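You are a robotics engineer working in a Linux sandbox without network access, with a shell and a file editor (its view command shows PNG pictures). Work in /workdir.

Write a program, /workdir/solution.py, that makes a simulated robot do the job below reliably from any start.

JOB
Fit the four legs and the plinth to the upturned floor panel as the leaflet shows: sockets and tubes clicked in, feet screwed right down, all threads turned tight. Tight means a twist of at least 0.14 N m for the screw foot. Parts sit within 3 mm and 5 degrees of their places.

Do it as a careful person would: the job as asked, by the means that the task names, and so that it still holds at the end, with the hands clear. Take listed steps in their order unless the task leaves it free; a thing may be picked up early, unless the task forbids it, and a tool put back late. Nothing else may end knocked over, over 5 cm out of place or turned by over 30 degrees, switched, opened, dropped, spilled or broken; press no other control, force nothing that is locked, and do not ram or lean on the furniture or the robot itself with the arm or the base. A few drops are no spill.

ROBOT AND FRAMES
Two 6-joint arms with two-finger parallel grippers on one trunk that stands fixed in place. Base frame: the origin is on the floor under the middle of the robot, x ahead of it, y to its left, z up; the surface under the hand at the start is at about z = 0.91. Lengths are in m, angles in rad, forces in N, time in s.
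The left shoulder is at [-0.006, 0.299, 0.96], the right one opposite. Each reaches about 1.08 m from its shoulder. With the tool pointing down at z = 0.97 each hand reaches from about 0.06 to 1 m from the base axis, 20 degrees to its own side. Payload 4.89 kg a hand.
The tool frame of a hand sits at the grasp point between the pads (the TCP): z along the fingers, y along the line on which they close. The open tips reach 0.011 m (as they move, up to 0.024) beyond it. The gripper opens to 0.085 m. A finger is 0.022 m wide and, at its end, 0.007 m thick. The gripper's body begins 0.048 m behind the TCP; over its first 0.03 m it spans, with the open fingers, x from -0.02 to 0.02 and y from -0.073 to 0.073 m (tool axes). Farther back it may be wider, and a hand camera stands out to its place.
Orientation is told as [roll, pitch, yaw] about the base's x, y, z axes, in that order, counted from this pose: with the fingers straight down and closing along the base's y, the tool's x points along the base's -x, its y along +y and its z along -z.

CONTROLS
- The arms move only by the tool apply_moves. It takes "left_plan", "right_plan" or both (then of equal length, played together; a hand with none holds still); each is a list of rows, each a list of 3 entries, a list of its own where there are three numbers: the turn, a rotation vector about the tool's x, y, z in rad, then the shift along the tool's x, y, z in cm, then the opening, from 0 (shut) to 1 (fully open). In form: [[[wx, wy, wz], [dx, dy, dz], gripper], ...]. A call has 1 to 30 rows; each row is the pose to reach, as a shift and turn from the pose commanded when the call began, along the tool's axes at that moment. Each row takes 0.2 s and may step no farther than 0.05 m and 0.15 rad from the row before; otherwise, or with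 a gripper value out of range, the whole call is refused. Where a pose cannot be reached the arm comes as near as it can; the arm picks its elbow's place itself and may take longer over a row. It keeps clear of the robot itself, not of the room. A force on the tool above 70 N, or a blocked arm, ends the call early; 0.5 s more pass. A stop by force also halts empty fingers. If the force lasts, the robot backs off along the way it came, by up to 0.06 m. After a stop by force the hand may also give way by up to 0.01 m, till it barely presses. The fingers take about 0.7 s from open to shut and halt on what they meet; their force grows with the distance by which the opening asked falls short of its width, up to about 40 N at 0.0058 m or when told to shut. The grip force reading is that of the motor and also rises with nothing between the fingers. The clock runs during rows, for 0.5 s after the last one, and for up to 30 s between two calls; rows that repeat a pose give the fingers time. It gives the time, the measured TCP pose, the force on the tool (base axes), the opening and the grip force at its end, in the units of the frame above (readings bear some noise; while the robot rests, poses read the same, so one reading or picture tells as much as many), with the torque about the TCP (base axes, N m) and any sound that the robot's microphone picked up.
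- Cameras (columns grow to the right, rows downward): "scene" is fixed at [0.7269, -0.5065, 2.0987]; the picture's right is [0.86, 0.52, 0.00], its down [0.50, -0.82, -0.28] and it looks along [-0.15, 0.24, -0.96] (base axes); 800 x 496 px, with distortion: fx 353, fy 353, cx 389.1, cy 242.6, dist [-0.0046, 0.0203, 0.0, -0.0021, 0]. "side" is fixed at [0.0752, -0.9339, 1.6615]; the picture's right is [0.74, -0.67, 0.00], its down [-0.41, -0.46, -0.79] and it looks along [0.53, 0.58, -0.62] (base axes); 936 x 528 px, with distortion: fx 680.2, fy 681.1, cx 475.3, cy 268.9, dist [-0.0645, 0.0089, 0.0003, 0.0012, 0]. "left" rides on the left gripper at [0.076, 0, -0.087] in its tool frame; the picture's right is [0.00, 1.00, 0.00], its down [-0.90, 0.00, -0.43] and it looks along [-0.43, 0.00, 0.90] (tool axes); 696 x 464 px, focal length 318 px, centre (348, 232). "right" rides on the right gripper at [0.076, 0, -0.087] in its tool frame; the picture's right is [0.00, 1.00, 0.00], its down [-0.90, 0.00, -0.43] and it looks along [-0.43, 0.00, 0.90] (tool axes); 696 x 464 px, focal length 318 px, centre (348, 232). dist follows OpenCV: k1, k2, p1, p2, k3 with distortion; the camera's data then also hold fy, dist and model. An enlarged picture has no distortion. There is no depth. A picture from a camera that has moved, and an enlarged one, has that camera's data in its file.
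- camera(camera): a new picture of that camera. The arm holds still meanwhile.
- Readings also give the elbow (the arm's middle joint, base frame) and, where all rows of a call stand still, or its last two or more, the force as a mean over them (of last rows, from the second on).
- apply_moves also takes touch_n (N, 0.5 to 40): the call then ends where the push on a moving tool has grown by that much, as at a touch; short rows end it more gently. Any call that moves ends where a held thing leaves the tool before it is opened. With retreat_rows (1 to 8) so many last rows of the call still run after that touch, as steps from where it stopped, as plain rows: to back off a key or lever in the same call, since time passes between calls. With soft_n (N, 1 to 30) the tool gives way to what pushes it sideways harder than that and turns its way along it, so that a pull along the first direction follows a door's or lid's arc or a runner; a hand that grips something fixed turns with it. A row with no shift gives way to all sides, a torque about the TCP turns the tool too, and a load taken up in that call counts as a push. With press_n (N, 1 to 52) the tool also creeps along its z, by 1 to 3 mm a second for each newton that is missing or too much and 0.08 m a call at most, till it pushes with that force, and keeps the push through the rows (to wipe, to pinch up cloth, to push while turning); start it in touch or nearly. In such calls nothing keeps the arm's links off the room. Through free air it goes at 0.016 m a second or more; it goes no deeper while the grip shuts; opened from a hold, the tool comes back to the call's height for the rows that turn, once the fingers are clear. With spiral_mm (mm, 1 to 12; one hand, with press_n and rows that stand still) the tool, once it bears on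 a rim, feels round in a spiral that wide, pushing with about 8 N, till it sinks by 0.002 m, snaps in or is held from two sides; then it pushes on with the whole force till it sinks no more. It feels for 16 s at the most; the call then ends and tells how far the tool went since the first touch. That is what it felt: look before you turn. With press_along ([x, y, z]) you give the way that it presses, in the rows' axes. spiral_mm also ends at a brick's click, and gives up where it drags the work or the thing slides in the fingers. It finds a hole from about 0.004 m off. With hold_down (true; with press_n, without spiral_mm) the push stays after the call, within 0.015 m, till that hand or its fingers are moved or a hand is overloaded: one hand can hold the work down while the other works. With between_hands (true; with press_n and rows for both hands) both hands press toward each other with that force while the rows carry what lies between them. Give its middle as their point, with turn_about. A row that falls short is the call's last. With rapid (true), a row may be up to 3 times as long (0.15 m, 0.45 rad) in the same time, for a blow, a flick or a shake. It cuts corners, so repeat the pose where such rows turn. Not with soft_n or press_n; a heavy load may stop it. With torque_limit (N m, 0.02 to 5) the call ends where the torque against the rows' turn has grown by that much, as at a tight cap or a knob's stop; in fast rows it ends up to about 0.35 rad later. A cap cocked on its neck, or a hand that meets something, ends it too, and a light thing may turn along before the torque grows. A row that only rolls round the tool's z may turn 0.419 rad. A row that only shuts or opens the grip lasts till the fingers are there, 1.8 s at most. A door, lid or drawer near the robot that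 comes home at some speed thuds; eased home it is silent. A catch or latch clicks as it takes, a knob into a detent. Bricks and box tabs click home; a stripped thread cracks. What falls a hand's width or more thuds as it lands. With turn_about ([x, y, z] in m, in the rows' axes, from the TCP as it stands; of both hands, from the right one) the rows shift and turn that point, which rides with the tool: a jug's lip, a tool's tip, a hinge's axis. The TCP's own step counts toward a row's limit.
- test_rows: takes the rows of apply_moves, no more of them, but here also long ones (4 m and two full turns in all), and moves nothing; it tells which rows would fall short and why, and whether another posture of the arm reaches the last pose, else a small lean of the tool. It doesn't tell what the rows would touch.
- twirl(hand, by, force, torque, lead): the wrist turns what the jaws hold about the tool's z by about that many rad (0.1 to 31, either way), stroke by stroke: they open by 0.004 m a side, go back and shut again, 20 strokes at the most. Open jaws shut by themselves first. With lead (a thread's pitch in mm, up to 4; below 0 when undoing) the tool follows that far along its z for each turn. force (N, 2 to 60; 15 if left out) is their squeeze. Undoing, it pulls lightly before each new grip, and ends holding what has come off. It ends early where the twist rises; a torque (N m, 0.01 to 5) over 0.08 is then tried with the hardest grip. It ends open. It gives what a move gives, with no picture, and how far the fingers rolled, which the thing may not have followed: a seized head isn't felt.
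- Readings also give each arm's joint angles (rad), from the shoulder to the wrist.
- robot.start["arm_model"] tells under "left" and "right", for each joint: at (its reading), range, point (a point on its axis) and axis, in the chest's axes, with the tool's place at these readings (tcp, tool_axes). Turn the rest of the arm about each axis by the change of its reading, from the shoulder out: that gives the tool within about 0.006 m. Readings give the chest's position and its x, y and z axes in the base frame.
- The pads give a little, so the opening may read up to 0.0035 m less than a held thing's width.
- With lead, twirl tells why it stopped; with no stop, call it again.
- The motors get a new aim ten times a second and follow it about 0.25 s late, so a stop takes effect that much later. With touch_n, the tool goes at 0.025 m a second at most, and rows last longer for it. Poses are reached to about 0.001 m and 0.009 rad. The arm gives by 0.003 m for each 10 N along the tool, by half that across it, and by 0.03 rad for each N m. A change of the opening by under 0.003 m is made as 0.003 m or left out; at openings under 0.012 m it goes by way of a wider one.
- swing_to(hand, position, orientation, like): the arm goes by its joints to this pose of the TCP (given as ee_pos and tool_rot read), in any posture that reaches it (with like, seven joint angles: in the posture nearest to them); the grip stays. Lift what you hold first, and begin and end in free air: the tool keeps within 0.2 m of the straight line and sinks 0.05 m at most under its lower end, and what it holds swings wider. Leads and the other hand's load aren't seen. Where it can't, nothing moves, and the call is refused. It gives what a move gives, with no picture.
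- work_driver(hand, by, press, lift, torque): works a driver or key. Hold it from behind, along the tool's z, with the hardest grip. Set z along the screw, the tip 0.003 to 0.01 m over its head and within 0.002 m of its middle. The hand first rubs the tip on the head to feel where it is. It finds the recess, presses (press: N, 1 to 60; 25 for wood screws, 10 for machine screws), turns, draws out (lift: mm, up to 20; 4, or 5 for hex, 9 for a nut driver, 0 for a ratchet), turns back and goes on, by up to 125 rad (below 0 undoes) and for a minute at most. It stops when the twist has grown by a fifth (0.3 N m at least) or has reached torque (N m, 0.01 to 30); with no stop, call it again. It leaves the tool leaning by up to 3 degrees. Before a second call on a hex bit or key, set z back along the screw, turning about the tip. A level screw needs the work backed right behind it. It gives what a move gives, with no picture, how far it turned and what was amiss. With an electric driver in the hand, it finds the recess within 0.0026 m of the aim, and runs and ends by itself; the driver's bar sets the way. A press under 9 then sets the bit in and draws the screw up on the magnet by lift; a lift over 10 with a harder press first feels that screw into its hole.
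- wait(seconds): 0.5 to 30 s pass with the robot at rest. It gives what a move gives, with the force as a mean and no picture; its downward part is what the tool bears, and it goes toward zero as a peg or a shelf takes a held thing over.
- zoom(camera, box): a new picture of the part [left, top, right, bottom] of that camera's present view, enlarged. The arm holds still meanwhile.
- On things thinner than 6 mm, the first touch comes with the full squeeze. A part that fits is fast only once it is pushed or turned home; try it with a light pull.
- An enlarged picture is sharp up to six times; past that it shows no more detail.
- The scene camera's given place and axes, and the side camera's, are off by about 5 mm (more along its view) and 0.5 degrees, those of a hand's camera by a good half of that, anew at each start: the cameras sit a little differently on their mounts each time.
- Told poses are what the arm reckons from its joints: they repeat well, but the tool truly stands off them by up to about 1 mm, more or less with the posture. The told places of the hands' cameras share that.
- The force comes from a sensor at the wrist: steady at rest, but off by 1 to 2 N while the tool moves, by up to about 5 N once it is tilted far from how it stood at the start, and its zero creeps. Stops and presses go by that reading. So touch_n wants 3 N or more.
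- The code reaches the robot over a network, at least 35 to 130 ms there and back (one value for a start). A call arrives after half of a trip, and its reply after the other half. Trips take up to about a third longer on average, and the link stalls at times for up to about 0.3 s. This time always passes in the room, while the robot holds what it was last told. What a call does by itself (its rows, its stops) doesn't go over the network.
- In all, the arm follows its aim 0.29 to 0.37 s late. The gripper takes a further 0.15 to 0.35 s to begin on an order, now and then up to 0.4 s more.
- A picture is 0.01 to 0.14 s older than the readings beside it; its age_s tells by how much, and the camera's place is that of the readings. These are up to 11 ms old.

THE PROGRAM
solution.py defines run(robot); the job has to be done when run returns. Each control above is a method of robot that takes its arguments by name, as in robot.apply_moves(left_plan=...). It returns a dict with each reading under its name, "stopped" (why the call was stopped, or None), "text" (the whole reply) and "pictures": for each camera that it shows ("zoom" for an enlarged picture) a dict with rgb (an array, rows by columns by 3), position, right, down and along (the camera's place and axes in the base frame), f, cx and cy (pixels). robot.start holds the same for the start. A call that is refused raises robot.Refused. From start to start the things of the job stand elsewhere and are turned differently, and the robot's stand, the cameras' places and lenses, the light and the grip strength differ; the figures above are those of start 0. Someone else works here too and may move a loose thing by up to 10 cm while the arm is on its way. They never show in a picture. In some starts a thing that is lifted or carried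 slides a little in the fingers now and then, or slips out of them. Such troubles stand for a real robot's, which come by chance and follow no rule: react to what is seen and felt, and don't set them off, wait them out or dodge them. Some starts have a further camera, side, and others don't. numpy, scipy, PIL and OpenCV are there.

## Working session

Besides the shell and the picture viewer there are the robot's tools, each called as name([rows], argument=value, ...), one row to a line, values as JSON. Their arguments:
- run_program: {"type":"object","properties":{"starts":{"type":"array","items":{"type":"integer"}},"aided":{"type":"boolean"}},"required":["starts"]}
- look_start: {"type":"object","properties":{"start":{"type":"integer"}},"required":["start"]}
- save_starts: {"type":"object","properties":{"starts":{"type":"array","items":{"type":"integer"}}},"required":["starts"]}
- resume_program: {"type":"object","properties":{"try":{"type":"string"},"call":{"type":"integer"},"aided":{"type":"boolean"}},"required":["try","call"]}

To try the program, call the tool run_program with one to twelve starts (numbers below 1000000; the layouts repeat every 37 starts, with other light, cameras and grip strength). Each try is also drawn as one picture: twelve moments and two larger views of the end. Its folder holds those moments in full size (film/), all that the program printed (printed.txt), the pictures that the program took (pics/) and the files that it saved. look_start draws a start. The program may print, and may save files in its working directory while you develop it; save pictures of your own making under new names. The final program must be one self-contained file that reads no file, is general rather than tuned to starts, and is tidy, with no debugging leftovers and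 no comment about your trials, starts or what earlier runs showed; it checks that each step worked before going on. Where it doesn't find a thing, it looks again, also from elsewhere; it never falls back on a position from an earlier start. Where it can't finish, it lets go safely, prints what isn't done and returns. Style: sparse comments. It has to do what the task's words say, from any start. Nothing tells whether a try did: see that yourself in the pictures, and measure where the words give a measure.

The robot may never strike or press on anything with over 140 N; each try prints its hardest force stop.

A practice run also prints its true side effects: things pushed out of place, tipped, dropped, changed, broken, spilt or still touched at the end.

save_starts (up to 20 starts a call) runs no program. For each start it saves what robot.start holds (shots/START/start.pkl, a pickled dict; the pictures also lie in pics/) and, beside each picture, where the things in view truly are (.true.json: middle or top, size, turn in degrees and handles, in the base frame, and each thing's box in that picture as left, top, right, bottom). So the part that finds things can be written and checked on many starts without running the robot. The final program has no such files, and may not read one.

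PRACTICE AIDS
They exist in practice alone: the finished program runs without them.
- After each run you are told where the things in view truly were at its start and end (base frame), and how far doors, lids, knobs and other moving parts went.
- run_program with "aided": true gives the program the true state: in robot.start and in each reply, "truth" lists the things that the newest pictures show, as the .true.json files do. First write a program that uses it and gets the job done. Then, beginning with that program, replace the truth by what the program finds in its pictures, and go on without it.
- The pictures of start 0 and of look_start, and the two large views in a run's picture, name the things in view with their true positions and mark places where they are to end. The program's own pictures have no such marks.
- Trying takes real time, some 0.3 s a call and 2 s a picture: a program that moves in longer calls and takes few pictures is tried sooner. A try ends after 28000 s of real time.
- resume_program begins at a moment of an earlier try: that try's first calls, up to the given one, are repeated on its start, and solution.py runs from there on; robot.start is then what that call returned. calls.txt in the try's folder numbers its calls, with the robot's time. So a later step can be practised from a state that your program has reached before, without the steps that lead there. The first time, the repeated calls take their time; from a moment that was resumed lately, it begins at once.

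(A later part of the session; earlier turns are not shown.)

```bash
cd /workdir && cat src/h_plinth.py src/z_job.py
```

```text
# ---------------------------------------------------------------- the plinth

RING_WIDTH, BOARD_WIDTH = 0.0415, 0.016
RING_GRIPS = grid(rad([12, 18, 27, 36, 42, 48, 54, 60, 70]), rad(np.arange(-36, 37, 6)))
PINCHES = grid(rad([0, 10, -10, 20, -20, 35, -35, 45, -45, 50, -50]), rad([90, -90]))
OVER_TUBES = PANEL_Z + LEG.height + 0.016
CLIPS_OVER_TUBES = OVER_TUBES - CLIP_Z + 0.006
PARKS = np.r_[grid([-0.004], [0.1, -0.1, 0.06, -0.06], [0, 0.15, -0.15]),
              grid([-0.03, 0.03, -0.09], [0, 0.05, -0.05], [np.pi / 2, -np.pi / 2]),
              grid([-0.046, 0.092], [0, 0.05, -0.05, 0.09, -0.09], [np.pi])]
STAND_OFF = along(EZ, -0.05)
PLINTH_BALLS = np.concatenate([shape.balls for shape in PLINTH])

# grips: each hand's pose in the plinth's frame. stops: the plinth's poses as the open hands see it,
# as it is gripped, lifted, risen and so on to above the goal, and the goal.
Carriage = namedtuple('Carriage', 'cost grips width opening stops')


def through(stops, step=0.04, angle=0.13):
    return np.concatenate([stops[:1]] + [line(a, b, step, angle) for a, b in zip(stops, stops[1:])])


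def between(tops, z):
    """The plinth's pose at that height with its clips over these two points."""
    return at_height(pose(np.mean(tops, 0), axes(EZ, np.cross(tops[0] - tops[1], EZ))), z)


def tipping(angle):
    """The plinth's turn about the bottom edge of its face."""
    hinge = along(EX, BOARD_X + BOARD_WIDTH / 2)
    return hinge @ turn(EY, angle) @ inv(hinge)


def unbroken(arm, T):
    """Whether the arm can follow the poses (first axis) without a joint going round."""
    q, within = arm.solve(T)
    return within.all(0) & (np.abs(np.diff(q, axis=0)) < 0.6).all((0, -1))


def plinth_room(T, bodies):
    balls = place(T, PLINTH_BALLS[:, :3])
    return np.min([(b.distance(balls) - PLINTH_BALLS[:, 3]).min(-1) for b in bodies], 0)


class Planner(Screwer):
    """Plans to carry the plinth by its clips with both hands, or by its top edge with one."""

    def ways(self, hook, start, goal):
        level, turn_by = upright(start), rotvec(inv(upright(start)) @ goal)[2]
        for lean, height, share in grid([0, 0.45], [PANEL_Z + 0.035, CLIPS_OVER_TUBES + 0.006, OVER_TUBES + 0.01],
                                        [0, 0.35, 0.7]):
            turnings = [[at_height(goal, height)]] if abs(turn_by) < 2 else []
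            if abs(turn_by) > 0.6 and height > OVER_TUBES:
                for x, y, angle in grid([0, -0.1], [0, 0.1, -0.1], [turn_by, turn_by - 2 * np.pi * np.sign(turn_by)]):
                    spot = at_height(pose(self.panel[:3, 3] + [x, y, 0], level[:3, :3]), height)
                    if abs(angle) < 4:
                        turnings.append([*spot @ turn(EZ, [0, angle / 2, angle]) @ along(EX, -BOARD_X),
                                         at_height(goal, height)])
            for turning in turnings:
                risen = at_height(pose(share * (turning[0] - level)[:3, 3]) @ level, height) @ tipping(lean)
                yield np.array([hook, start, along(EZ, 0.045) @ start, risen, *turning, goal])

    def is_clear(self, stops):
        """Whether the plinth itself touches nothing between going straight up and straight down."""
        way = through(stops[2:-1], 0.025)
        way = way[norm(way[:, :2] - stops[1][:2], axis=(1, 2)) > 0.001]
        return (plinth_room(way, self.bodies(PLINTH + (STAND,))) > 0.006).all()

    def grip_costs(self, arm, G, stops, width, opening, board):
        """The cost of taking the plinth through the stops with each of the grips."""
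        T = through(stops)[:, None] @ G
        T, costs = np.concatenate([T[:1] @ STAND_OFF, T, T[-1:] @ STAND_OFF]), np.full(len(G), np.inf)
        usable = np.flatnonzero(unbroken(arm, T))
        if len(usable):
            T, bodies = T[:, usable], self.bodies(PLINTH)
            room = np.min([arm.clearance(T, width, bodies).min(0),
                           arm.clearance(T[:2], opening, bodies + [Body(BOARD, board)]).min(0),
                           arm.clearance(T[-2:], opening, bodies).min(0)], 0)
            costs[usable] = np.where(room > 0.002, 0.5 * strain(arm, T).max(0) + 100 * (0.009 - room).clip(0), np.inf)
        return costs + self.reluctance(stops[0] @ G)

    def ring_carriages(self, start, goal):
        lean, yaw = RING_GRIPS.T
        left, right = self.arms
        G = {arm: pose((0, arm.side * CLIP_Y, CLIP_Z)) @ turn(EZ, yaw) @ turn(EY, -lean) @ TOP @ along(EZ, -0.006)
             for arm in self.arms}
        if not all(arm.solve(np.array([start, goal])[:, None] @ G[arm])[1].all(0).any() for arm in self.arms):
            return
        opening = RING_WIDTH + 0.018
        for stops in filter(self.is_clear, self.ways(start, start, goal)):
            a, b = (self.grip_costs(arm, G[arm], stops, RING_WIDTH, opening, start) + 2 * np.abs(lean - 0.78)
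                    for arm in self.arms)
            costs = a[:, None] + b + 4 * (0.8 - np.abs(yaw[:, None] - yaw)).clip(0)
            for i, k in zip(*np.unravel_index(np.argsort(costs, None)[:np.isfinite(costs).sum()], costs.shape)):
                if all(left.clearance(T @ G[left][i] @ back, opening, [], right.bulk(T @ G[right][k] @ back)) > 0.012
                       for T in (start, goal) for back in (STAND_OFF, pose())):
                    yield Carriage(costs[i, k], {left: G[left][i], right: G[right][k]}, RING_WIDTH, opening, stops)
                    break

    def pinch_carriages(self, start, goal):
        """A board that faces the robot from too far off is first tipped towards it by the open hand."""
        tilt, side = PINCHES.T
        top = pose((BOARD_X, 0, BOARD_TOP))
        G = top @ along(EZ, 0.009 * np.abs(tilt) - 0.016) @ turn(EX, tilt) @ TOP @ turn(EZ, side) @ along(EZ, -0.005)
        tips = rad([0, 14, 21, 28] if start[0, 0] < -0.8 and start[2, 2] > 0.99 else [0])
        for tip, arm in itertools.product(tips, self.arms):
            tipped, opening = start @ tipping(tip), BOARD_WIDTH + 0.028 + 0.03 * tip
            hook = pose(((start - tipped) @ top)[:3, 3]) @ tipped
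            if arm.solve(np.array([hook, goal])[:, None] @ G)[1].all(0).any():
                for stops in self.ways(hook, tipped, goal):
                    costs = self.grip_costs(arm, G, stops, BOARD_WIDTH, opening, start) + np.abs(tilt) + 4 * tip
                    if costs.min() < np.inf and self.is_clear(stops):
                        yield Carriage(costs.min(), {arm: G[costs.argmin()]}, BOARD_WIDTH, opening, stops)

    def plan_move(self, start, goal):
        for carriages in (self.ring_carriages, self.pinch_carriages):
            found = list(itertools.islice(carriages(start, goal), 3))
            if found:
                return min(found, key=lambda c: c.cost + 0.01 * len(through(c.stops)))
        return None

    def plan_carriage(self):
        """A way to the plinth's seat, or else to a nearer place on the panel, best one that leads on to the seat."""
        seat = self.plinth_seat()
        direct = self.plan_move(self.plinth, seat)
        if direct:
            return direct
        parks = self.panel @ pose(PARKS * [1, 1, 0]) @ turn(EZ, PARKS[:, 2]) @ along(EX, -BOARD_X)
        nearer = None
        for park in parks[plinth_room(parks, self.legs() + self.loose + [SHELF]) > 0.008]:
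            first = self.plan_move(self.plinth, park)
            if first and self.plan_move(park, seat):
                return first
            if first and not nearer and Body(BOARD, park).middle[0] < Body(BOARD, self.plinth).middle[0] - 0.05:
                nearer = first
        if not nearer:
            raise Mishap('the plinth cannot be taken as it is')
        return nearer


class Carrier(Planner):
    """Carries the plinth and slides its clips down over the front tubes."""

    def carry(self, grips, poses, **options):
        """Moves the plinth through these poses; tells whether it got to the end without losing a hand."""
        stopped = self.play({arm: poses @ G for arm, G in grips.items()}, **options)
        self.plinth = poses[-1]
        if stopped:
            reckoned = np.mean([arm.T @ inv(G) for arm, G in grips.items()], 0)
            self.plinth = pose(reckoned[:3, 3], poses[norm(poses - reckoned, axis=(1, 2)).argmin(), :3, :3])
        lost = [arm for arm in grips if not arm.holds]
        if len(lost) == len(grips):
            raise Mishap('the plinth slipped from the fingers')
        if lost:
            self.catch(grips, lost[0])
        return not stopped and not lost

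    def convey(self, grips, stops, step=0.02):
        way = through([self.plinth, *stops], step, 0.07)[1:]
        for _ in range(3):
            if self.carry(grips, way):
                return
            way = way[norm(way - self.plinth, axis=(1, 2)).argmin():]
        raise Mishap('the plinth cannot be carried on')

    def catch(self, grips, arm):
        """Takes a lost clip again and swivels the plinth back in the other hand."""
        holder, carried = self.other(arm), self.plinth
        self.plinth, swivel = None, holder.T @ along(EZ, 0.006)
        self.grip(RING_WIDTH + 0.02, arm)
        self.move(arm, along(EZ, 0.02) @ arm.T @ STAND_OFF, 0.02)
        pictures = [self.picture(hand) for hand in self.arms]
        spread, reaches = (0.004, 0.001, 0.004, 0.02, 0.1, 0.02), (0.012, 0.008, 0.005, 0.003, 0.002)
        starts = swivel @ turn(EY, span(1.0, 0.08)) @ inv(swivel) @ carried
        seen, agreement = best_fit(fit(pictures, PLINTH, T, spread, self.scenery(), reaches, swivel) for T in starts)
        log('swung', agreement, np.degrees(rotvec(inv(swivel) @ seen @ inv(carried) @ swivel)), plinth=seen)
        if agreement < 0.3:
            raise Mishap('the plinth slipped from one hand')
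        self.plinth = seen
        back = swivel @ line(inv(swivel) @ seen @ inv(carried) @ swivel, pose(), 0.01, 0.03) @ inv(swivel) @ carried
        G = grips[arm] @ along(EZ, 0.006) @ turn(EY, span(0.5, 0.1)) @ along(EZ, -0.006)
        costs = self.grip_costs(arm, G, np.array([seen, *back]), RING_WIDTH, arm.opening, seen) + 3 * np.abs(span(0.5, 0.1))
        log('regrip', costs)
        if costs.min() == np.inf:
            raise Mishap('a lost clip cannot be reached')
        grips[arm] = G[costs.argmin()]
        self.travel(arm, seen @ grips[arm] @ STAND_OFF)
        self.check_standing([self.picture(hand) for hand in self.arms], (0.003, 0.003, 0.003, 0.02, 0.02, 0.02))
        if not self.reach({arm: self.plinth @ grips[arm]}, 5):
            raise Mishap('a lost clip could not be reached')
        self.grip(0, arm)
        log('regripped', 1e3 * arm.gap, arm.force)
        if not arm.holds:
            raise Mishap('a lost clip was not gripped')
        self.play({arm: back @ grips[arm]})
        log('swung back', arm.force, holder.force)
        self.plinth = carried

    def check_standing(self, pictures, spread):
        seen, agreement = fit(pictures, PLINTH, self.plinth, spread, self.scenery(*PLINTH), (0.005, 0.003, 0.002, 0.0015))
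        log('standing', agreement, 1e3 * (seen - self.plinth)[:3, 3], np.degrees(rotvec(inv(self.plinth) @ seen)), plinth=seen)
        if agreement < 0.35:
            raise Mishap('the plinth is not where it was')
        self.plinth = seen

    def measure_front_legs(self):
        tops = []
        for hole in (0, 1):
            self.check_leg(hole)
            tops.append(self.seat(TUBE, hole)[:3, 3])
        self.panel = between(tops, PANEL_Z) @ along(EX, -HOLES[0, 0])

    def take_plinth(self, plan):
        """Grips the plinth; gives the plan's stops for where it was seen last."""
        arms, planned, stops = list(plan.grips), self.plinth, plan.stops.copy()
        goals = {arm: stops[0] @ G @ STAND_OFF for arm, G in plan.grips.items()}
        self.tried += [stops[0] @ G for G in plan.grips.values()]
        for arm in self.arms:
            self.clear_away(arm)
        for arm in arms + arms[:1]:
            arm.opening, arm.width = plan.opening, plan.width
            if not arm.is_at(goals[arm]):
                self.travel(arm, goals[arm])
        if not all(arm.is_at(goals[arm]) for arm in arms):
            raise Mishap("the hands are in each other's way")
        self.check_standing([self.picture(arm) for arm in arms],
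                            (0.003, 0.003, 0, 0, 0, 0.01) if arms[1:] else (0.002, 0.002, 0, 0, 0, 0.003))
        stops[:4] = self.plinth @ inv(planned) @ stops[:4]
        if not self.reach({arm: stops[0] @ G for arm, G in plan.grips.items()}, 5):
            raise Mishap('the plinth could not be reached')
        self.play({arm: line(stops[0], stops[1], 0.003) @ G for arm, G in plan.grips.items()})
        self.grip(0, *arms)
        log('gripped', [1e3 * arm.gap for arm in arms], *[arm.force for arm in arms])
        if not all(arm.holds for arm in arms):
            raise Mishap('the plinth was not gripped')
        del self.tried[-len(arms):]
        self.plinth = stops[1]
        return stops

    def clip_views(self, grips):
        """For each clip, pictures of it over its tube: from the hand that holds it, or else from the free hand."""
        if len(grips) == 2:
            return [[self.picture(arm)] for arm in self.arms]
        points = np.array([0.12, 0.14])[:, None, None] * EZ + 0.018 * heading(np.arange(6) * np.pi / 3)
        return [self.watch(self.other(*grips), place(self.panel, HOLES[hole] + points.reshape(-1, 3)), -self.panel[:3, 0],
                           self.plinth_bodies()[:1])
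                for hole in (0, 1)]

    def aim_clips(self, grips):
        """Sees how the plinth hangs in the hands, and gives its pose over the tubes."""
        views = self.clip_views(grips)
        if len(grips) == 2:
            frame, spread = self.plinth @ along(EZ, CLIP_Z), (0.002, 0.001, 0.0005, 0.004, 0.08, 0.012)
            guesses = [along(EX, (a + b) / 2) @ turn(EZ, (a - b) / (2 * CLIP_Y))
                       for a, b in grid(span(0.004, 0.004), span(0.004, 0.004))]
        else:
            frame, spread = self.plinth @ pose((BOARD_X, 0, BOARD_TOP - 0.015)), (0.001, 0.004, 0.004, 0.04, 0.02, 0.01)
            guesses = [along(EZ, drop) @ turn(EX, roll) for drop, roll in grid([0, -0.008], span(0.12, 0.06))]
        starts, reaches = frame @ np.array(guesses) @ inv(frame) @ self.plinth, (0.006, 0.004, 0.002, 0.0015)
        seen, agreement = best_fit(fit(sum(views, []), PLINTH, T, spread, self.legs(), reaches, frame) for T in starts)
        log('hangs', agreement, 1e3 * ((seen - self.plinth) @ [0, 0, CLIP_Z, 1])[:3], np.degrees(rotvec(inv(self.plinth) @ seen)), plinth=seen)
        if agreement > 0.3:
            grips.update({arm: inv(seen) @ self.plinth @ G for arm, G in grips.items()})
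            self.plinth = seen
        tops = []
        for hole, pictures in enumerate(views):
            leg = self.panel @ pose(HOLES[hole])
            top, agreement = fit(pictures, [LEG], leg, (0.003, 0.003, 0, 0, 0, 0), self.plinth_bodies(),
                                 (0.007, 0.005, 0.003, 0.002, 0.001))
            log('top', agreement, 1e3 * (top - leg)[:2, 3])
            tops.append((top if agreement > 0.4 else leg)[:3, 3])
        return between(tops, CLIPS_OVER_TUBES)

    def lower(self, grips, T, force=8):
        """Lowers the plinth to that pose, or until it rests on something; tells how much too high it is."""
        for _ in range(3):
            height = self.plinth[2, 3]
            self.carry(grips, line(self.plinth, along(EZ, -0.005 if len(grips) == 1 else -0.0015) @ T, 0.003), touch_n=force)
            log('lowered plinth', 1e3 * (self.plinth - T)[2, 3], *[arm.force for arm in grips], *[arm.torque for arm in grips])
            if (self.plinth - T)[2, 3] < 0.003 or height - self.plinth[2, 3] < 0.001:
                break
        return (self.plinth - T)[2, 3]

    def slide_on(self, grips):
        for shift in np.array([(0, 0), (0, 0), (1, 0), (-1, 0), (0, 1), (0, -1)]) * 0.0015:
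            for _ in range(2):
                goal = pose((*shift, 0)) @ self.aim_clips(grips)
                before = self.plinth
                self.convey(grips, [goal])
                if norm((goal - before)[:2, 3]) < 0.0025 * (3 - len(grips)):
                    break
            if self.lower(grips, at_height(goal, PANEL_Z), 4 * len(grips)) < 0.012:
                return
            self.convey(grips, [goal], 0.01)
        raise Mishap('the clips do not go over the tubes')

    def stand_down(self, grips, T):
        self.convey(grips, [along(EZ, 0.012) @ T])
        self.lower(grips, T)
        self.plinth = at_height(self.plinth, T[2, 3])

    def release(self, grips):
        for arm in grips:
            arm.opening = arm.width + 0.02
        self.play({arm: [arm.T] for arm in grips})
        self.play({arm: line(arm.T, arm.T @ STAND_OFF, 0.02) for arm in grips})

    def move_plinth(self, plan, onto_tubes):
        stops, grips = self.take_plinth(plan), plan.grips
        try:
            self.convey(grips, stops[2:3], 0.008)
            self.convey(grips, stops[3:-1])
            if not onto_tubes:
                return self.stand_down(grips, stops[-1])
            self.slide_on(grips)
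        except TROUBLES:
            holders = [arm for arm in grips if arm.holds]
            if len(holders) == len(grips):
                self.convey(grips, stops[2:np.abs(stops - self.plinth)[2:-1].max((1, 2)).argmin() + 3][::-1])
                self.stand_down(grips, stops[1])
            elif holders:
                self.move(holders[0], at_height(holders[0].T, TRAY_Z + CLIP_Z), 0.004, touch_n=8)
            raise
        finally:
            self.release(grips)

    def check_plinth(self):
        self.refind_panel()
        seat = self.plinth_seat()
        centre = place(seat, BOARD.middle[None] - [0.03, 0, 0.02])[0]
        pictures = self.plinth_views(self.arm_for(centre - 0.1 * seat[:3, 0]), centre, seat)
        self.follow_panel(pictures)
        seat = self.plinth_seat()
        seen, agreement = fit_plinth(pictures, seat, self.scenery(*PLINTH), (0.004, 0.004, 0.002, 0.02, 0.05, 0.02),
                                     (0.008, 0.005, 0.003, 0.002))
        miss = norm((Body(BOARD, seen).middle - Body(BOARD, seat).middle) * [1, 1, 0.5])
        log('plinth on', agreement, 1e3 * (seen - seat)[:3, 3], np.degrees(rotvec(inv(seat) @ seen)), 1e3 * miss, plinth=seen)
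        if agreement < 0.35 or miss > 0.006:
            raise Mishap('the plinth does not sit in its place')
        self.plinth_fitted = True

    def refind_plinth(self):
        middle = self.panel[:3, 3]
        places = [(middle + 0.3 * EX, 0.22), (middle, 0.15)]
        if self.plinth is not None:
            places.insert(0, (Body(BOARD, self.plinth).middle, 0.12))
        for centre, reach in places:
            pictures = [p for arm in self.arms for p in self.plinth_views(arm, centre * [1, 1, 0] + EZ)]
            if self.spot_plinth(pictures, centre, reach):
                return
        raise Mishap('the plinth was not found standing')

    def advance_plinth(self):
        self.refind_panel()
        self.refind_plinth()
        self.measure_front_legs()
        plan = self.plan_carriage()
        onto_tubes = np.allclose(plan.stops[-1], self.plinth_seat())
        log('carriage', plan.cost, *[a.name for a in plan.grips], [np.degrees(np.arccos(-G[2, 2] * 0.99999)) for G in plan.grips.values()], onto_tubes=onto_tubes)
        self.move_plinth(plan, onto_tubes)
        if onto_tubes:
            self.check_plinth()

# ---------------------------------------------------------------- the job

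class Job(Carrier):

    def recover(self):
        """Gets the hands free and away from the work after a mishap."""
        for arm in self.arms:
            if arm.load and not arm.holds:
                arm.load = []
                self.disturbed.append(arm.T[:3, 3])
            if not arm.load and arm.opening == 0:
                self.grip(arm.gap + 0.014, arm)
        for arm in self.arms:
            if arm.T[2, 3] < 1.15:
                self.move(arm, along(EZ, 0.05) @ arm.T if arm.load else arm.T @ along(EZ, -0.04), 0.01, touch_n=15)

    def persist(self, step, done, mishaps):
        for _ in range(4 * mishaps):
            if done():
                return
            try:
                step()
            except TROUBLES as mishap:
                log('trouble', __import__('traceback').format_exc()[-400:] if isinstance(mishap, ValueError) else '')
                print(f'Trying again: {mishap}.')
                self.recover()
                mishaps -= 1
                if not mishaps:
                    break
        if not done():
            raise Mishap('too many tries')

    def advance(self, shape):
        for arm in self.arms:
            if arm.load:
                return self.lay_down(arm)
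        standing = [hole for hole in self.fitted[shape] if (shape, hole) not in self.secured]
        if not standing:
            self.fit_next(shape)
        elif shape is FOOT:
            self.screw_down(standing[0])
        elif self.press_home(shape, standing[0]):
            self.secured.add((shape, standing[0]))

    def fit_all(self, shape):
        self.persist(lambda: self.advance(shape), lambda: all((shape, h) in self.secured for h in range(len(HOLES))), 10)

    def finish(self):
        """Lays down what is held, takes the hands away and tells what is not done."""
        for arm in self.arms:
            with contextlib.suppress(*TROUBLES):
                if arm.load:
                    self.lay_down(arm)
            with contextlib.suppress(*TROUBLES):
                self.clear_away(arm)
        undone = [f'{shape.name} {hole + 1}' for shape in PARTS
                  for hole in range(len(HOLES)) if (shape, hole) not in self.secured]
        undone += [] if self.plinth_fitted else ['plinth']
        print('Not done: ' + ', '.join(undone) + '.' if undone else 'All parts are fitted.')


def run(robot):
    job = Job(robot)
    try:
        job.persist(job.take_stock, lambda: job.panel is not None and not job.shifted, 3)
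        job.fit_all(SOCKET)
        job.fit_all(TUBE)
        job.persist(job.advance_plinth, lambda: job.plinth_fitted, 6)
        job.fit_all(FOOT)
    except (Impasse, *TROUBLES) as mishap:
        print(f'Giving up: {mishap}.')
    job.finish()
```

```bash
cd /workdir && cat src/f_parts.py; cat t_sv.py sv.sh; cat t_top.py | head -60
```

```text
# ---------------------------------------------------------------- sockets, tubes and feet

TOP = pose(R=axes(-EZ, EX))
SPINS = turn(EZ, np.arange(24) * np.pi / 12)
GIVE = np.array([0.00015, 0.00015, 0.0003])
ENTRY = {SOCKET: 0.0105, TUBE: 0.0265, FOOT: 0.0205}
RESTING_TILTS = {SOCKET: (25, 100), TUBE: (0, 90), FOOT: (0, 78, 95)}


class Hold:
    """A round stretch of a part by which the pads can take it.

    A grip is a row of: lean, height and offset in the part's frame, spin about its axis,
    spare opening, and sideways shift of the open hand.
    """

    def __init__(self, shape, width, low, high):
        self.shape, self.width, self.low, self.high = shape, width, low, high

    def tool(self, grips):
        return along(EZ, grips[..., 1]) @ along(EX, grips[..., 2]) @ turn(EY, grips[..., 0]) @ TOP

    def cost(self, grips):
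        G, tip, length = self.tool(grips), tip_reach(self.width), self.high - self.low
        axis = place(inv(G), np.linspace(self.low, self.high, 60)[:, None] * EZ)
        held = (np.abs(axis[..., 0]) < 0.0095) & (np.abs(tip - 0.018 - axis[..., 2]) < 0.017)
        contact = held.mean(1) * length
        x, z = ((axis[..., i] * held).sum(1) / held.sum(1).clip(1) for i in (0, 2))
        balls = hand_balls(self.width + 0.004)
        room = (self.shape.distance(place(G, balls[:, :3])) - balls[:, 3]).min(1)
        cost = (60 * (0.022 - contact).clip(0) + 80 * np.abs(x)
                + 90 * (z - tip + 0.013).clip(0) + 400 * (z - tip + 0.004).clip(0))
        return np.where((contact > min(0.009, 0.8 * length)) & (np.abs(x) < 0.005) & (room > 0.0015), cost, np.inf)

    @cached_property
    def grips(self):
        heights = np.arange(self.low - 0.024, self.high + 0.024, 0.008 if self.shape is TUBE else 0.003)
        grips = grid(rad(np.arange(-180, 180, 15)), heights, span(0.02, 0.004), [0], [0.016], [0])
        return grips[self.cost(grips) < np.inf]


HOLD = {SOCKET: Hold(SOCKET, 0.0415, 0.018, 0.043), TUBE: Hold(TUBE, 0.031, 0.045, 0.114),
        FOOT: Hold(FOOT, 0.048, 0.037, 0.051)}
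SPARE_HOLD = {SOCKET: Hold(SOCKET, 0.056, 0.012, 0.017), TUBE: Hold(TUBE, 0.031, 0.012, 0.114),
              FOOT: Hold(FOOT, 0.034, 0.02, 0.037)}


def strain(arm, T):
    """How near the joints come to their ends."""
    q = arm.solve(T)[0]
    return (1 - np.minimum(q - JOINT_LOW, JOINT_HIGH - q) / 0.4).clip(0).sum(-1)


class Fitter(Surveyor):
    """Picks up parts and sets them in."""

    def room(self, arm, T, gap, skip=(), load=()):
        other = self.other(arm)
        return arm.clearance(T, gap, self.bodies(skip), other.bulk(None if other.load else other.rest), load)

    def reluctance(self, T):
        """A cost on tool poses that are like ones that did not work."""
        changes = (T - failed for failed in self.tried)
        return sum(1.5 * np.exp(-norm(c[..., :3, 3], axis=-1) / 0.03 - norm(c[..., :3, :3], axis=(-2, -1))) for c in changes)

    def placing(self, arm, held, width, targets, margin=0.0):
        """The best of the target poses for a held part, and its cost."""
        T = targets @ inv(held.T)
        room = self.room(arm, T, width + 0.016)
        good = room > margin
        for way, load in ((T[good] @ along(EZ, -0.05), ()), (along(EZ, 0.06) @ T[good], [held])):
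            room[good] = np.minimum(room[good], self.room(arm, way, width + 0.016, load=load))
        wrist = np.abs(arm.solve(T)[0][:, 4:] - [np.pi / 2, 0]).sum(1)
        cost = strain(arm, T) + 60 * (0.015 - room).clip(0) + 0.15 * wrist + 0.4 * np.arccos(-T[:, 2, 2].clip(-1, 1))
        cost[(room <= margin) | (T[:, 2, 2] > 0.3 - 60 * margin)] = np.inf
        return targets[cost.argmin()], cost.min()

    def picking(self, arm, part, hold, grips, crowding=True):
        """The tool poses for these grips, and their cost."""
        T = part.T @ turn(EZ, grips[:, 3]) @ hold.tool(grips) @ along(EY, grips[:, 5])
        play = grips[:, 4] / 2 - np.abs(grips[:, 5])
        cost = (0.6 * np.arccos(-T[:, 2, 2].clip(-1, 1)) + 1.5 * np.abs(T[:, 2, 1]) + strain(arm, T)
                + 80 * (0.009 - play).clip(0) + 600 * (0.003 - play).clip(0) + 60 * np.abs(grips[:, 5]))
        cost[(T[:, 2, 2] > -0.3) | ~arm.solve(T)[1] | ~arm.solve(along(EZ, 0.05) @ T)[1]] = np.inf
        cost += self.reluctance(T)
        for spare in np.unique(grips[:, 4]) if crowding else ():
            i = np.flatnonzero((grips[:, 4] == spare) & (cost < np.inf))
            room = np.min([self.room(arm, T[i] @ along(EZ, -back), hold.width + gap, [part]) - 0.03 * back
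                           for back, gap in ((0, 0), (0, spare), (0.015, spare), (0.05, spare))], 0)
            cost[i] += 200 * (0.006 - room).clip(0) + 1500 * (0.001 - room).clip(0)
        return T, cost

    def plan_pick(self, arm, part, hole):
        """The best grip by which the part can be taken and then set in or laid down, and its cost."""
        hold, targets = self.hold_and_targets(part.shape, hole)
        usable = hold.grips[(targets @ hold.tool(hold.grips)[:, None])[..., 2, 2].min(1) < 0.1]
        grips = (usable[:, None] + np.arange(24)[:, None] * np.pi / 12 * np.eye(6)[3]).reshape(-1, 6)
        firmness = np.repeat(hold.cost(usable), 24)
        bound = firmness + self.picking(arm, part, hold, grips, crowding=False)[1]
        kinds = np.rint(grips[:, 0] / rad(15)) + 100 * np.rint(grips[:, 1] / 0.024)

        def placing_cost(grip):
            return self.placing(arm, Body(part.shape, inv(hold.tool(grip))), hold.width, targets, 0.003)[1]

        starts, least, order = {}, np.inf, np.argsort(bound)
        while len(order) and bound[order[0]] < min(least + 0.5, 8):
            batch, order = order[:300], order[300:]
            cost = firmness[batch] + self.picking(arm, part, hold, grips[batch])[1]
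            for i, own in zip(batch[np.argsort(cost)], np.sort(cost)):
                total, later, _ = starts.get(kinds[i], (np.inf, 0, None))
                if own < least + 4 and own + later < total:
                    later = placing_cost(grips[i])
                    starts[kinds[i]], least = (own + later, later, grips[i]), min(least, own + later)
            order = order[~np.isin(kinds[order], [kind for kind, start in starts.items() if start[1] == np.inf])]
        best, random = (None, np.inf), np.random.default_rng(0)
        for total, later, grip in sorted(starts.values(), key=lambda start: start[0])[:3]:
            best = min(best, (grip, total), key=lambda plan: plan[1])
            for scale in (1, 0.6, 0.3) if 1.2 < total < best[1] + 4 else ():
                tries = grip + scale * random.normal(size=(70, 6)) * [0.04, 0.002, 0.0015, 0.08, 0.006, 0.0015]
                tries[:, 4] = (tries[:, 4] / 0.004).round().clip(1, 5) * 0.004
                tries[0] = grip
                costs = hold.cost(tries) + self.picking(arm, part, hold, tries)[1] + later
                grip = tries[costs.argmin()]
                best = min(best, (grip, costs.min() - later + placing_cost(grip)), key=lambda plan: plan[1])
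        return best

    def seats(self, shape, hole):
        return self.seat(shape, hole) @ SPINS

    def resting_places(self, shape, tilts):
        """Poses of the part lying or standing on the middle of the panel, or between the tray's holders."""
        spots = place(self.panel, grid([-0.03], [0, 0.05, -0.05], [0]))
        if shape is not TUBE:
            spots = np.r_[spots, place(self.furniture[TRAY].T, grid([0.055, -0.03], [0.305, -0.305], [0]))]
        g = grid(np.arange(12) * np.pi / 6, rad(np.r_[tilts, np.negative(tilts)]))
        T = turn(EZ, g[:, 0]) @ turn(EY, g[:, 1]) @ pose(-shape.middle)
        T = (pose(spots)[:, None] @ along(EZ, -place(T, shape.corners)[..., 2].min(1)) @ T).reshape(-1, 4, 4)
        balls = place(T, shape.balls[:, :3])
        others = self.loose + self.legs() + self.plinth_bodies() + [SHELF]
        return T[np.min([b.distance(balls).min(1) for b in others], 0) > 0.022]

    def hold_and_targets(self, shape, hole):
        if hole is None:
            return SPARE_HOLD[shape], self.resting_places(shape, RESTING_TILTS[shape][1:])
        return HOLD[shape], self.seats(shape, hole)

    def choose(self, shape):
        """The next part, its arm and its hole; no hole where it has to be laid down first."""
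        holes = {h: self.seat(shape, h)[:2, 3] for h in range(len(HOLES)) if h not in self.fitted[shape]}
        ranked = {arm: sorted(holes, key=lambda h: -holes[h] @ [0.5, arm.side]) for arm in self.arms}
        parts = sorted((b for b in self.loose if b.shape is shape),
                       key=lambda b: -holes[ranked[self.arm_for(b.middle)][0]][0])
        options = []
        for extra, own, rank in ((0, True, 0), (0.5, True, 1), (1, False, 0), (1.5, False, 1), (2, True, None),
                                 (3, False, None)):
            for part in parts:
                arm = self.arm_for(part.middle) if own else self.other(self.arm_for(part.middle))
                if rank is None or rank < len(holes):
                    hole = None if rank is None else ranked[arm][rank]
                    options.append((self.plan_pick(arm, part, hole)[1] + extra, part, arm, hole))
                    if options[-1][0] < 2.5:
                        break
            if min(option[0] for option in options) < 4.5 + extra:
                break
        cost, part, arm, hole = min(options, key=lambda option: option[0])
        if cost > 16:
            raise self.doubt(part, 'cannot be gripped')
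        return part, arm, hole

    def pick(self, arm, part, hole, pictures):
        shape = part.shape
        grip, cost = self.plan_pick(arm, part, hole)
        if cost > 14:
            raise Mishap(f'a {shape.name} cannot be gripped as it lies')
        hold = self.hold_and_targets(shape, hole)[0]
        T = self.picking(arm, part, hold, grip[None], crowding=False)[0][0]
        log('plan', cost, np.degrees(np.arccos(-T[2, 2])), np.degrees(grip[0]), 1e3 * grip[[1, 2, 4, 5]])
        arm.opening = hold.width + grip[4]
        self.travel(arm, T @ along(EZ, -0.05))
        picture = self.picture(arm)
        seen, agreement = fit_part([picture], part, self.scenery(part), (0.004, 0.003, 0.002))
        shift = norm(np.cross(seen.middle - part.middle, unit(part.middle - picture.eye)))
        log('before', agreement, 1e3 * shift)
        self.tried.append(T)
        if agreement < 0.4 or shift > 0.009:
            raise self.doubt(part, 'is not where it was')
        if shift > 0.002:
            T = fit_part(pictures + [picture] * 2, part, self.scenery(part), (0.005, 0.003, 0.002))[0].T @ inv(part.T) @ T
        if not self.reach({arm: T}, 6):
            raise self.doubt(part, 'could not be reached')
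        if (arm.T - T)[2, 3] > 0.0015:
            self.move(arm, along(EZ, 0.001) @ arm.T)
        self.grip(0, arm)
        log('gripped', 1e3 * arm.gap)
        if abs(arm.gap - hold.width) > 0.004:
            raise self.doubt(part, 'was not gripped')
        self.loose.remove(part)
        self.tried.pop()
        arm.load, arm.width = [Body(shape, inv(hold.tool(grip)))], hold.width
        self.move(arm, along(EZ, 0.05) @ arm.T, 0.02)
        self.check_load(arm)

    def check_load(self, arm):
        if arm.load and not arm.holds:
            name, arm.load = arm.load[0].shape.name, []
            self.disturbed.append(arm.T[:3, 3])
            raise Mishap(f'a {name} slipped from the fingers')

    def measure_load(self, arm, pictures):
        """Finds how the part sits between the pads, where it can only slide and swivel."""
        held = arm.load[0]
        others, spread = self.scenery(held, PANEL, TRAY), (0.005, 0.002, 0.005, 0.005, 0.15, 0.005)
        starts = arm.T @ turn(EY, [0, 0.15, -0.15, 0.4, -0.4]) @ held.T
        T, agreement = best_fit(fit(pictures, [held.shape], start, spread, others, FINE_REACHES, arm.T) for start in starts)
        log('in hand', agreement, 1e3 * (inv(arm.T) @ T @ inv(held.T))[:3, 3], np.degrees(rotvec(inv(arm.T) @ T @ inv(held.T))), body=Body(held.shape, T))
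        if agreement > 0.35:
            held.T = inv(arm.T) @ T
        return agreement > 0.35

    def line_up(self, arm, hole):
        """Brings the held part over its hole, watched by the other hand; gives the pose in which it is seated."""
        held = arm.load[0]
        entry, hover = ENTRY[held.shape], 0.036 if held.shape is SOCKET else 0.02
        for _ in range(3):
            seat, cost = self.placing(arm, held, arm.width, self.seats(held.shape, hole))
            if cost == np.inf:
                raise Mishap(f'the {held.shape.name} cannot be set in as it is held')
            spin, before, T = inv(self.seat(held.shape, hole)) @ seat, held.T, seat @ inv(held.T)
            self.travel(arm, along(EZ, entry + hover) @ T)
            self.check_load(arm)
            heights = entry + np.array([0, hover + 0.005, hover + 0.03])
            points = seat[:3, 3] + heights[:, None, None] * EZ + 0.015 * heading(np.arange(4) * np.pi / 2)
            hiding = self.legs([(shape, hole) for shape in PARTS]) + self.plinth_bodies()[:1]
            pictures = self.watch(self.other(arm), points.reshape(-1, 3), T[:3, 1], hiding)
            measured = self.measure_load(arm, pictures)
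            height = self.follow_leg(pictures, hole)
            self.check_load(arm)
            if height is None:
                self.refind_panel()
            elif measured and norm(rotvec(inv(before) @ held.T)) < 0.2:
                seat = along(EZ, height) @ self.seat(held.shape, hole) @ spin
                self.move(arm, along(EZ, entry + 0.008) @ seat @ inv(held.T), 0.015)
                return seat
        raise Mishap(f'the {held.shape.name} cannot be lined up with its hole')

    def insert(self, arm, hole):
        """Lowers the held part into its hole until it stands there; gives the force reading in free air."""
        held = arm.load[0]
        entry, bottom = ENTRY[held.shape], THREAD * (held.shape is FOOT)
        for _ in range(3):
            seat, free = self.line_up(arm, hole), arm.force
            for force, way in ((4, None), (10, None), (10, {}), (10, {'spiral_mm': 4})):
                if way is None:
                    self.move(arm, along(EZ, bottom - 0.004) @ seat @ inv(held.T), 0.002, touch_n=force)
                else:
                    self.play({arm: [arm.T] * 5}, press_n=force, press_along=(-arm.T[2, :3]).tolist(), **way)
                self.check_load(arm)
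                offset = (arm.T @ held.T - seat)[:3, 3]
                log('lowered', str(force) + ('' if way is None else 'press' + 'spiral' * len(way)), 1e3 * offset, arm.force - free)
                if offset[2] < (bottom + 0.004 if force == 4 else entry - 0.005):
                    self.panel = pose(offset * [1, 1, 0]) @ self.panel
                    return free
            self.move(arm, along(EZ, 0.02) @ arm.T)
        raise Mishap(f'the {held.shape.name} does not go into its hole')

    def bear(self, arm, force, free, extra=0.0):
        """Moves by the arm's give so that it presses down with that force; free is the reading in free air."""
        R = arm.T[:3, :3]
        change = -(force - (arm.force - free)[2]) * EZ
        self.move(arm, pose(R @ (GIVE * (R.T @ change)) - extra * EZ) @ arm.T, 0.003)

    def click(self, arm, free, forces):
        """Presses down harder and harder until a snap is heard, and lets up."""
        self.sounds = ''
        for force in forces:
            self.bear(arm, force, free, 0.001)
            log('press', force, arm.force - free, 1e3 * arm.T[2, 3], sounds=self.sounds)
            if 'snap' in self.sounds:
                break
        self.bear(arm, 1, free)
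        return 'snap' in self.sounds

    def let_go(self, arm):
        arm.load = []
        self.grip(arm.gap + 0.016, arm)
        self.move(arm, arm.T @ along(EZ, -0.05), 0.025)

    def press_home(self, shape, hole):
        """Presses a part that stands in its hole down by its rim, with the fingertips."""
        gap = HOLD[shape].width - 0.010
        arm = self.check_leg(hole)[0]
        tilts = rad(np.array([0, 10, -10, 20, -20]))
        T = self.seats(shape, hole) @ along(EZ, shape.height) @ (turn(EY, tilts) @ TOP @ along(EZ, -tip_reach(gap)))[:, None]
        hover = along(EZ, 0.012) @ T
        cost = np.where(np.minimum(self.room(arm, hover, gap), self.room(arm, T, gap, [(shape, hole)])) > 0.003,
                        strain(arm, hover) + 3 * np.abs(tilts)[:, None] + 0.1 * np.abs(arm.solve(T)[0][..., 5]), np.inf)
        if cost.min() == np.inf:
            return False
        best = np.unravel_index(cost.argmin(), cost.shape)
        arm.opening = gap
        self.travel(arm, hover[best])
        free = arm.force
        self.move(arm, along(EZ, -0.004) @ T[best], 0.003, touch_n=5)
        clicked = self.click(arm, free, (45, 60, 60))
        low = (arm.T - T[best])[2, 3] < 0.0015 + 0.011 * abs(np.sin(tilts[best[0]]))
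        log('pressed home', 1e3 * (arm.T - T[best])[2, 3])
        self.move(arm, along(EZ, 0.04) @ arm.T)
        return clicked or low

    def lay_down(self, arm):
        held = arm.load[0]
        self.clear_away(self.other(arm))
        places = self.resting_places(held.shape, RESTING_TILTS[held.shape])
        for height in (0, 0.008, 0.02):
            target, cost = self.placing(arm, held, arm.width, along(EZ, height) @ places)
            if cost < np.inf:
                break
        else:
            raise Mishap(f'there is no place to lay the {held.shape.name} down')
        self.travel(arm, along(EZ, 0.03) @ target @ inv(held.T))
        self.check_load(arm)
        self.move(arm, along(EZ, -0.004 - height) @ target @ inv(held.T), 0.003, touch_n=3)
        self.let_go(arm)
        self.disturbed.append(target[:3, 3])

    def fit_next(self, shape):
        """Takes a part of that shape to a free hole."""
        self.update_stock(shape)
        part, arm, hole = self.choose(shape)
        self.clear_away(self.other(arm))
        supposed = part.T[:3, 2]
        pictures = self.inspect(arm, part)
        if supposed @ part.T[:3, 2] < 0.85:
            return
        self.pick(arm, part, hole, pictures)
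        if hole is None:
            return self.lay_down(arm)
        free = self.insert(arm, hole)
        if shape is not FOOT and self.click(arm, free, (32, 48, 50)):
            self.secured.add((shape, hole))
        self.fitted[shape].add(hole)
        self.let_go(arm)
from rv import *
import sys,os
from dump import truth
NAME={'leg socket':SOCKET,'leg tube':TUBE,'screw foot':FOOT}
def pic(e):
    j0=job_of(e['state']); d=dict(e['data']); d['rgb']=cv2.imdecode(d['rgb'],1); a=[a for a in j0.arms if a.name==e['cam']][0]
    return Picture(d,a,j0.other(a))
def load_sv(s):
    d=pickle.load(open('sv/%03d.pkl'%s,'rb')); j=job_of(d['state']); j.loose=[]
    return j,[[pic(e) for e in d[k]] for k in 'LR'],[t for t in truth(s%37) if t['name'] in NAME]
if __name__=='__main__':
  S=sorted(int(f[:3]) for f in os.listdir('sv'))
  S=S[int(sys.argv[1][1])::2] if sys.argv[1][0]=='h' else list(map(int,sys.argv[1:]))
  for s in S:
    j,sides,tr=load_sv(s); t0=time.time()
    for a,ps in zip(j.arms,sides): j.list_parts(ps,j.panel[:3,3]+.38*a.side*EY)
    out=[]; used=set(); scs=[]
    for t in tr:
        b=min(j.loose,key=lambda b:norm(b.middle-t['centre'])); e=1e3*norm(b.middle-t['centre'])
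        tilt=np.degrees(np.arccos(b.T[2,2].clip(-1,1))); et=min(abs(tilt-t['tilt']),abs(180-tilt-t['tilt']) if b.shape is TUBE else 999)
        if e<20: used.add(id(b))
        if e>=20: out.append(f"MISS {t['name'].split()[1]}{t['centre']} t{t['tilt']}")
        elif b.shape is not NAME[t['name']] or e>5 or et>8: out.append(f"off {t['name'].split()[1]}{t['centre']} t{t['tilt']}>{b.shape.name} e{e:.0f} t{tilt:.0f} s{b.score:.1f}")
        else: scs.append(b.score)
    out+=[f'EXTRA {b.shape.name}{b.middle.round(2).tolist()} s{b.score:.1f}' for b in j.loose if id(b) not in used]
    print(s,f'{time.time()-t0:.0f}s min{min(scs):.1f}',*out,flush=True)
OMP_NUM_THREADS=1 python3 t_sv.py h0 > /tmp/a.txt & OMP_NUM_THREADS=1 python3 t_sv.py h1 > /tmp/b.txt; wait; sort -n /tmp/a.txt /tmp/b.txt > $1; grep -E 'MISS|off|EXTRA' $1; wc -l $1; awk '{s+=$2} END{print s/NR}' $1
from t_pl import *
j,pa,pl=tcell(30)
def lean_back(a):
    h=along(EX,BOARD_X-.008); return h@turn(EY,-a)@inv(h)
base=pose([0,0,TABLE_Z])@turn(EZ,rad(174))
T=base@lean_back(rad(42.8)); c=Body(BOARD,T).middle
base=pose([1.063-c[0],-.121-c[1],0])@base; T=base@lean_back(rad(42.8))
print(Body(BOARD,T).middle, place(T,np.array([[.0285,0,.0725]])), 'upright',Body(BOARD,base).middle)
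j.plinth=T; j.furniture[STAND]=Body(STAND,pose([.95,-.11,.92])@turn(EZ,np.pi)@along(EX,-BOARD_X))
j.loose=[Body(FOOT,pose(t['centre'])@pose(-FOOT.middle)) for t in truth(30) if 'foot' in t['name']]
for arm in j.arms:
  for y in (0,.03,.06,.1,-.05):
    out=[]
    for th in range(40,80,4):
      for roll in (0,np.pi):
        for az in (0,):
          corner=place(T,np.array([[BOARD_X+.008,y,BOARD_TOP]]))[0]
          R=base[:3,:3]@(turn(EZ,np.pi)@turn(EY,-rad(th))@TOP@turn(EZ,roll))[:3,:3]
          up=R[:,0]*np.sign(R[2,0])
          G=pose(corner+.011*up-.009*R[:,2],R)
          if arm.solve(G)[1]: out.append((th,int(roll>0),round(1e3*float(arm.clearance(G,.03,j.bodies(PLINTH))))))
    print(arm.name,y,out)
import time
for dx in (0,-.015,-.03):
    j.plinth=along(EX,dx)@base; t=time.time()
    try:
        p=j.plan_carriage(); print(dx,p.cost,[a.name for a in p.grips],np.degrees(rotvec(inv(j.plinth)@p.stops[1])).round(),[np.degrees(np.arccos(-G[2,2])).round() for G in p.grips.values()],(inv(j.panel)@p.stops[-1])[:2,3].round(3),time.time()-t)
    except Mishap as m: print(dx,m)
```

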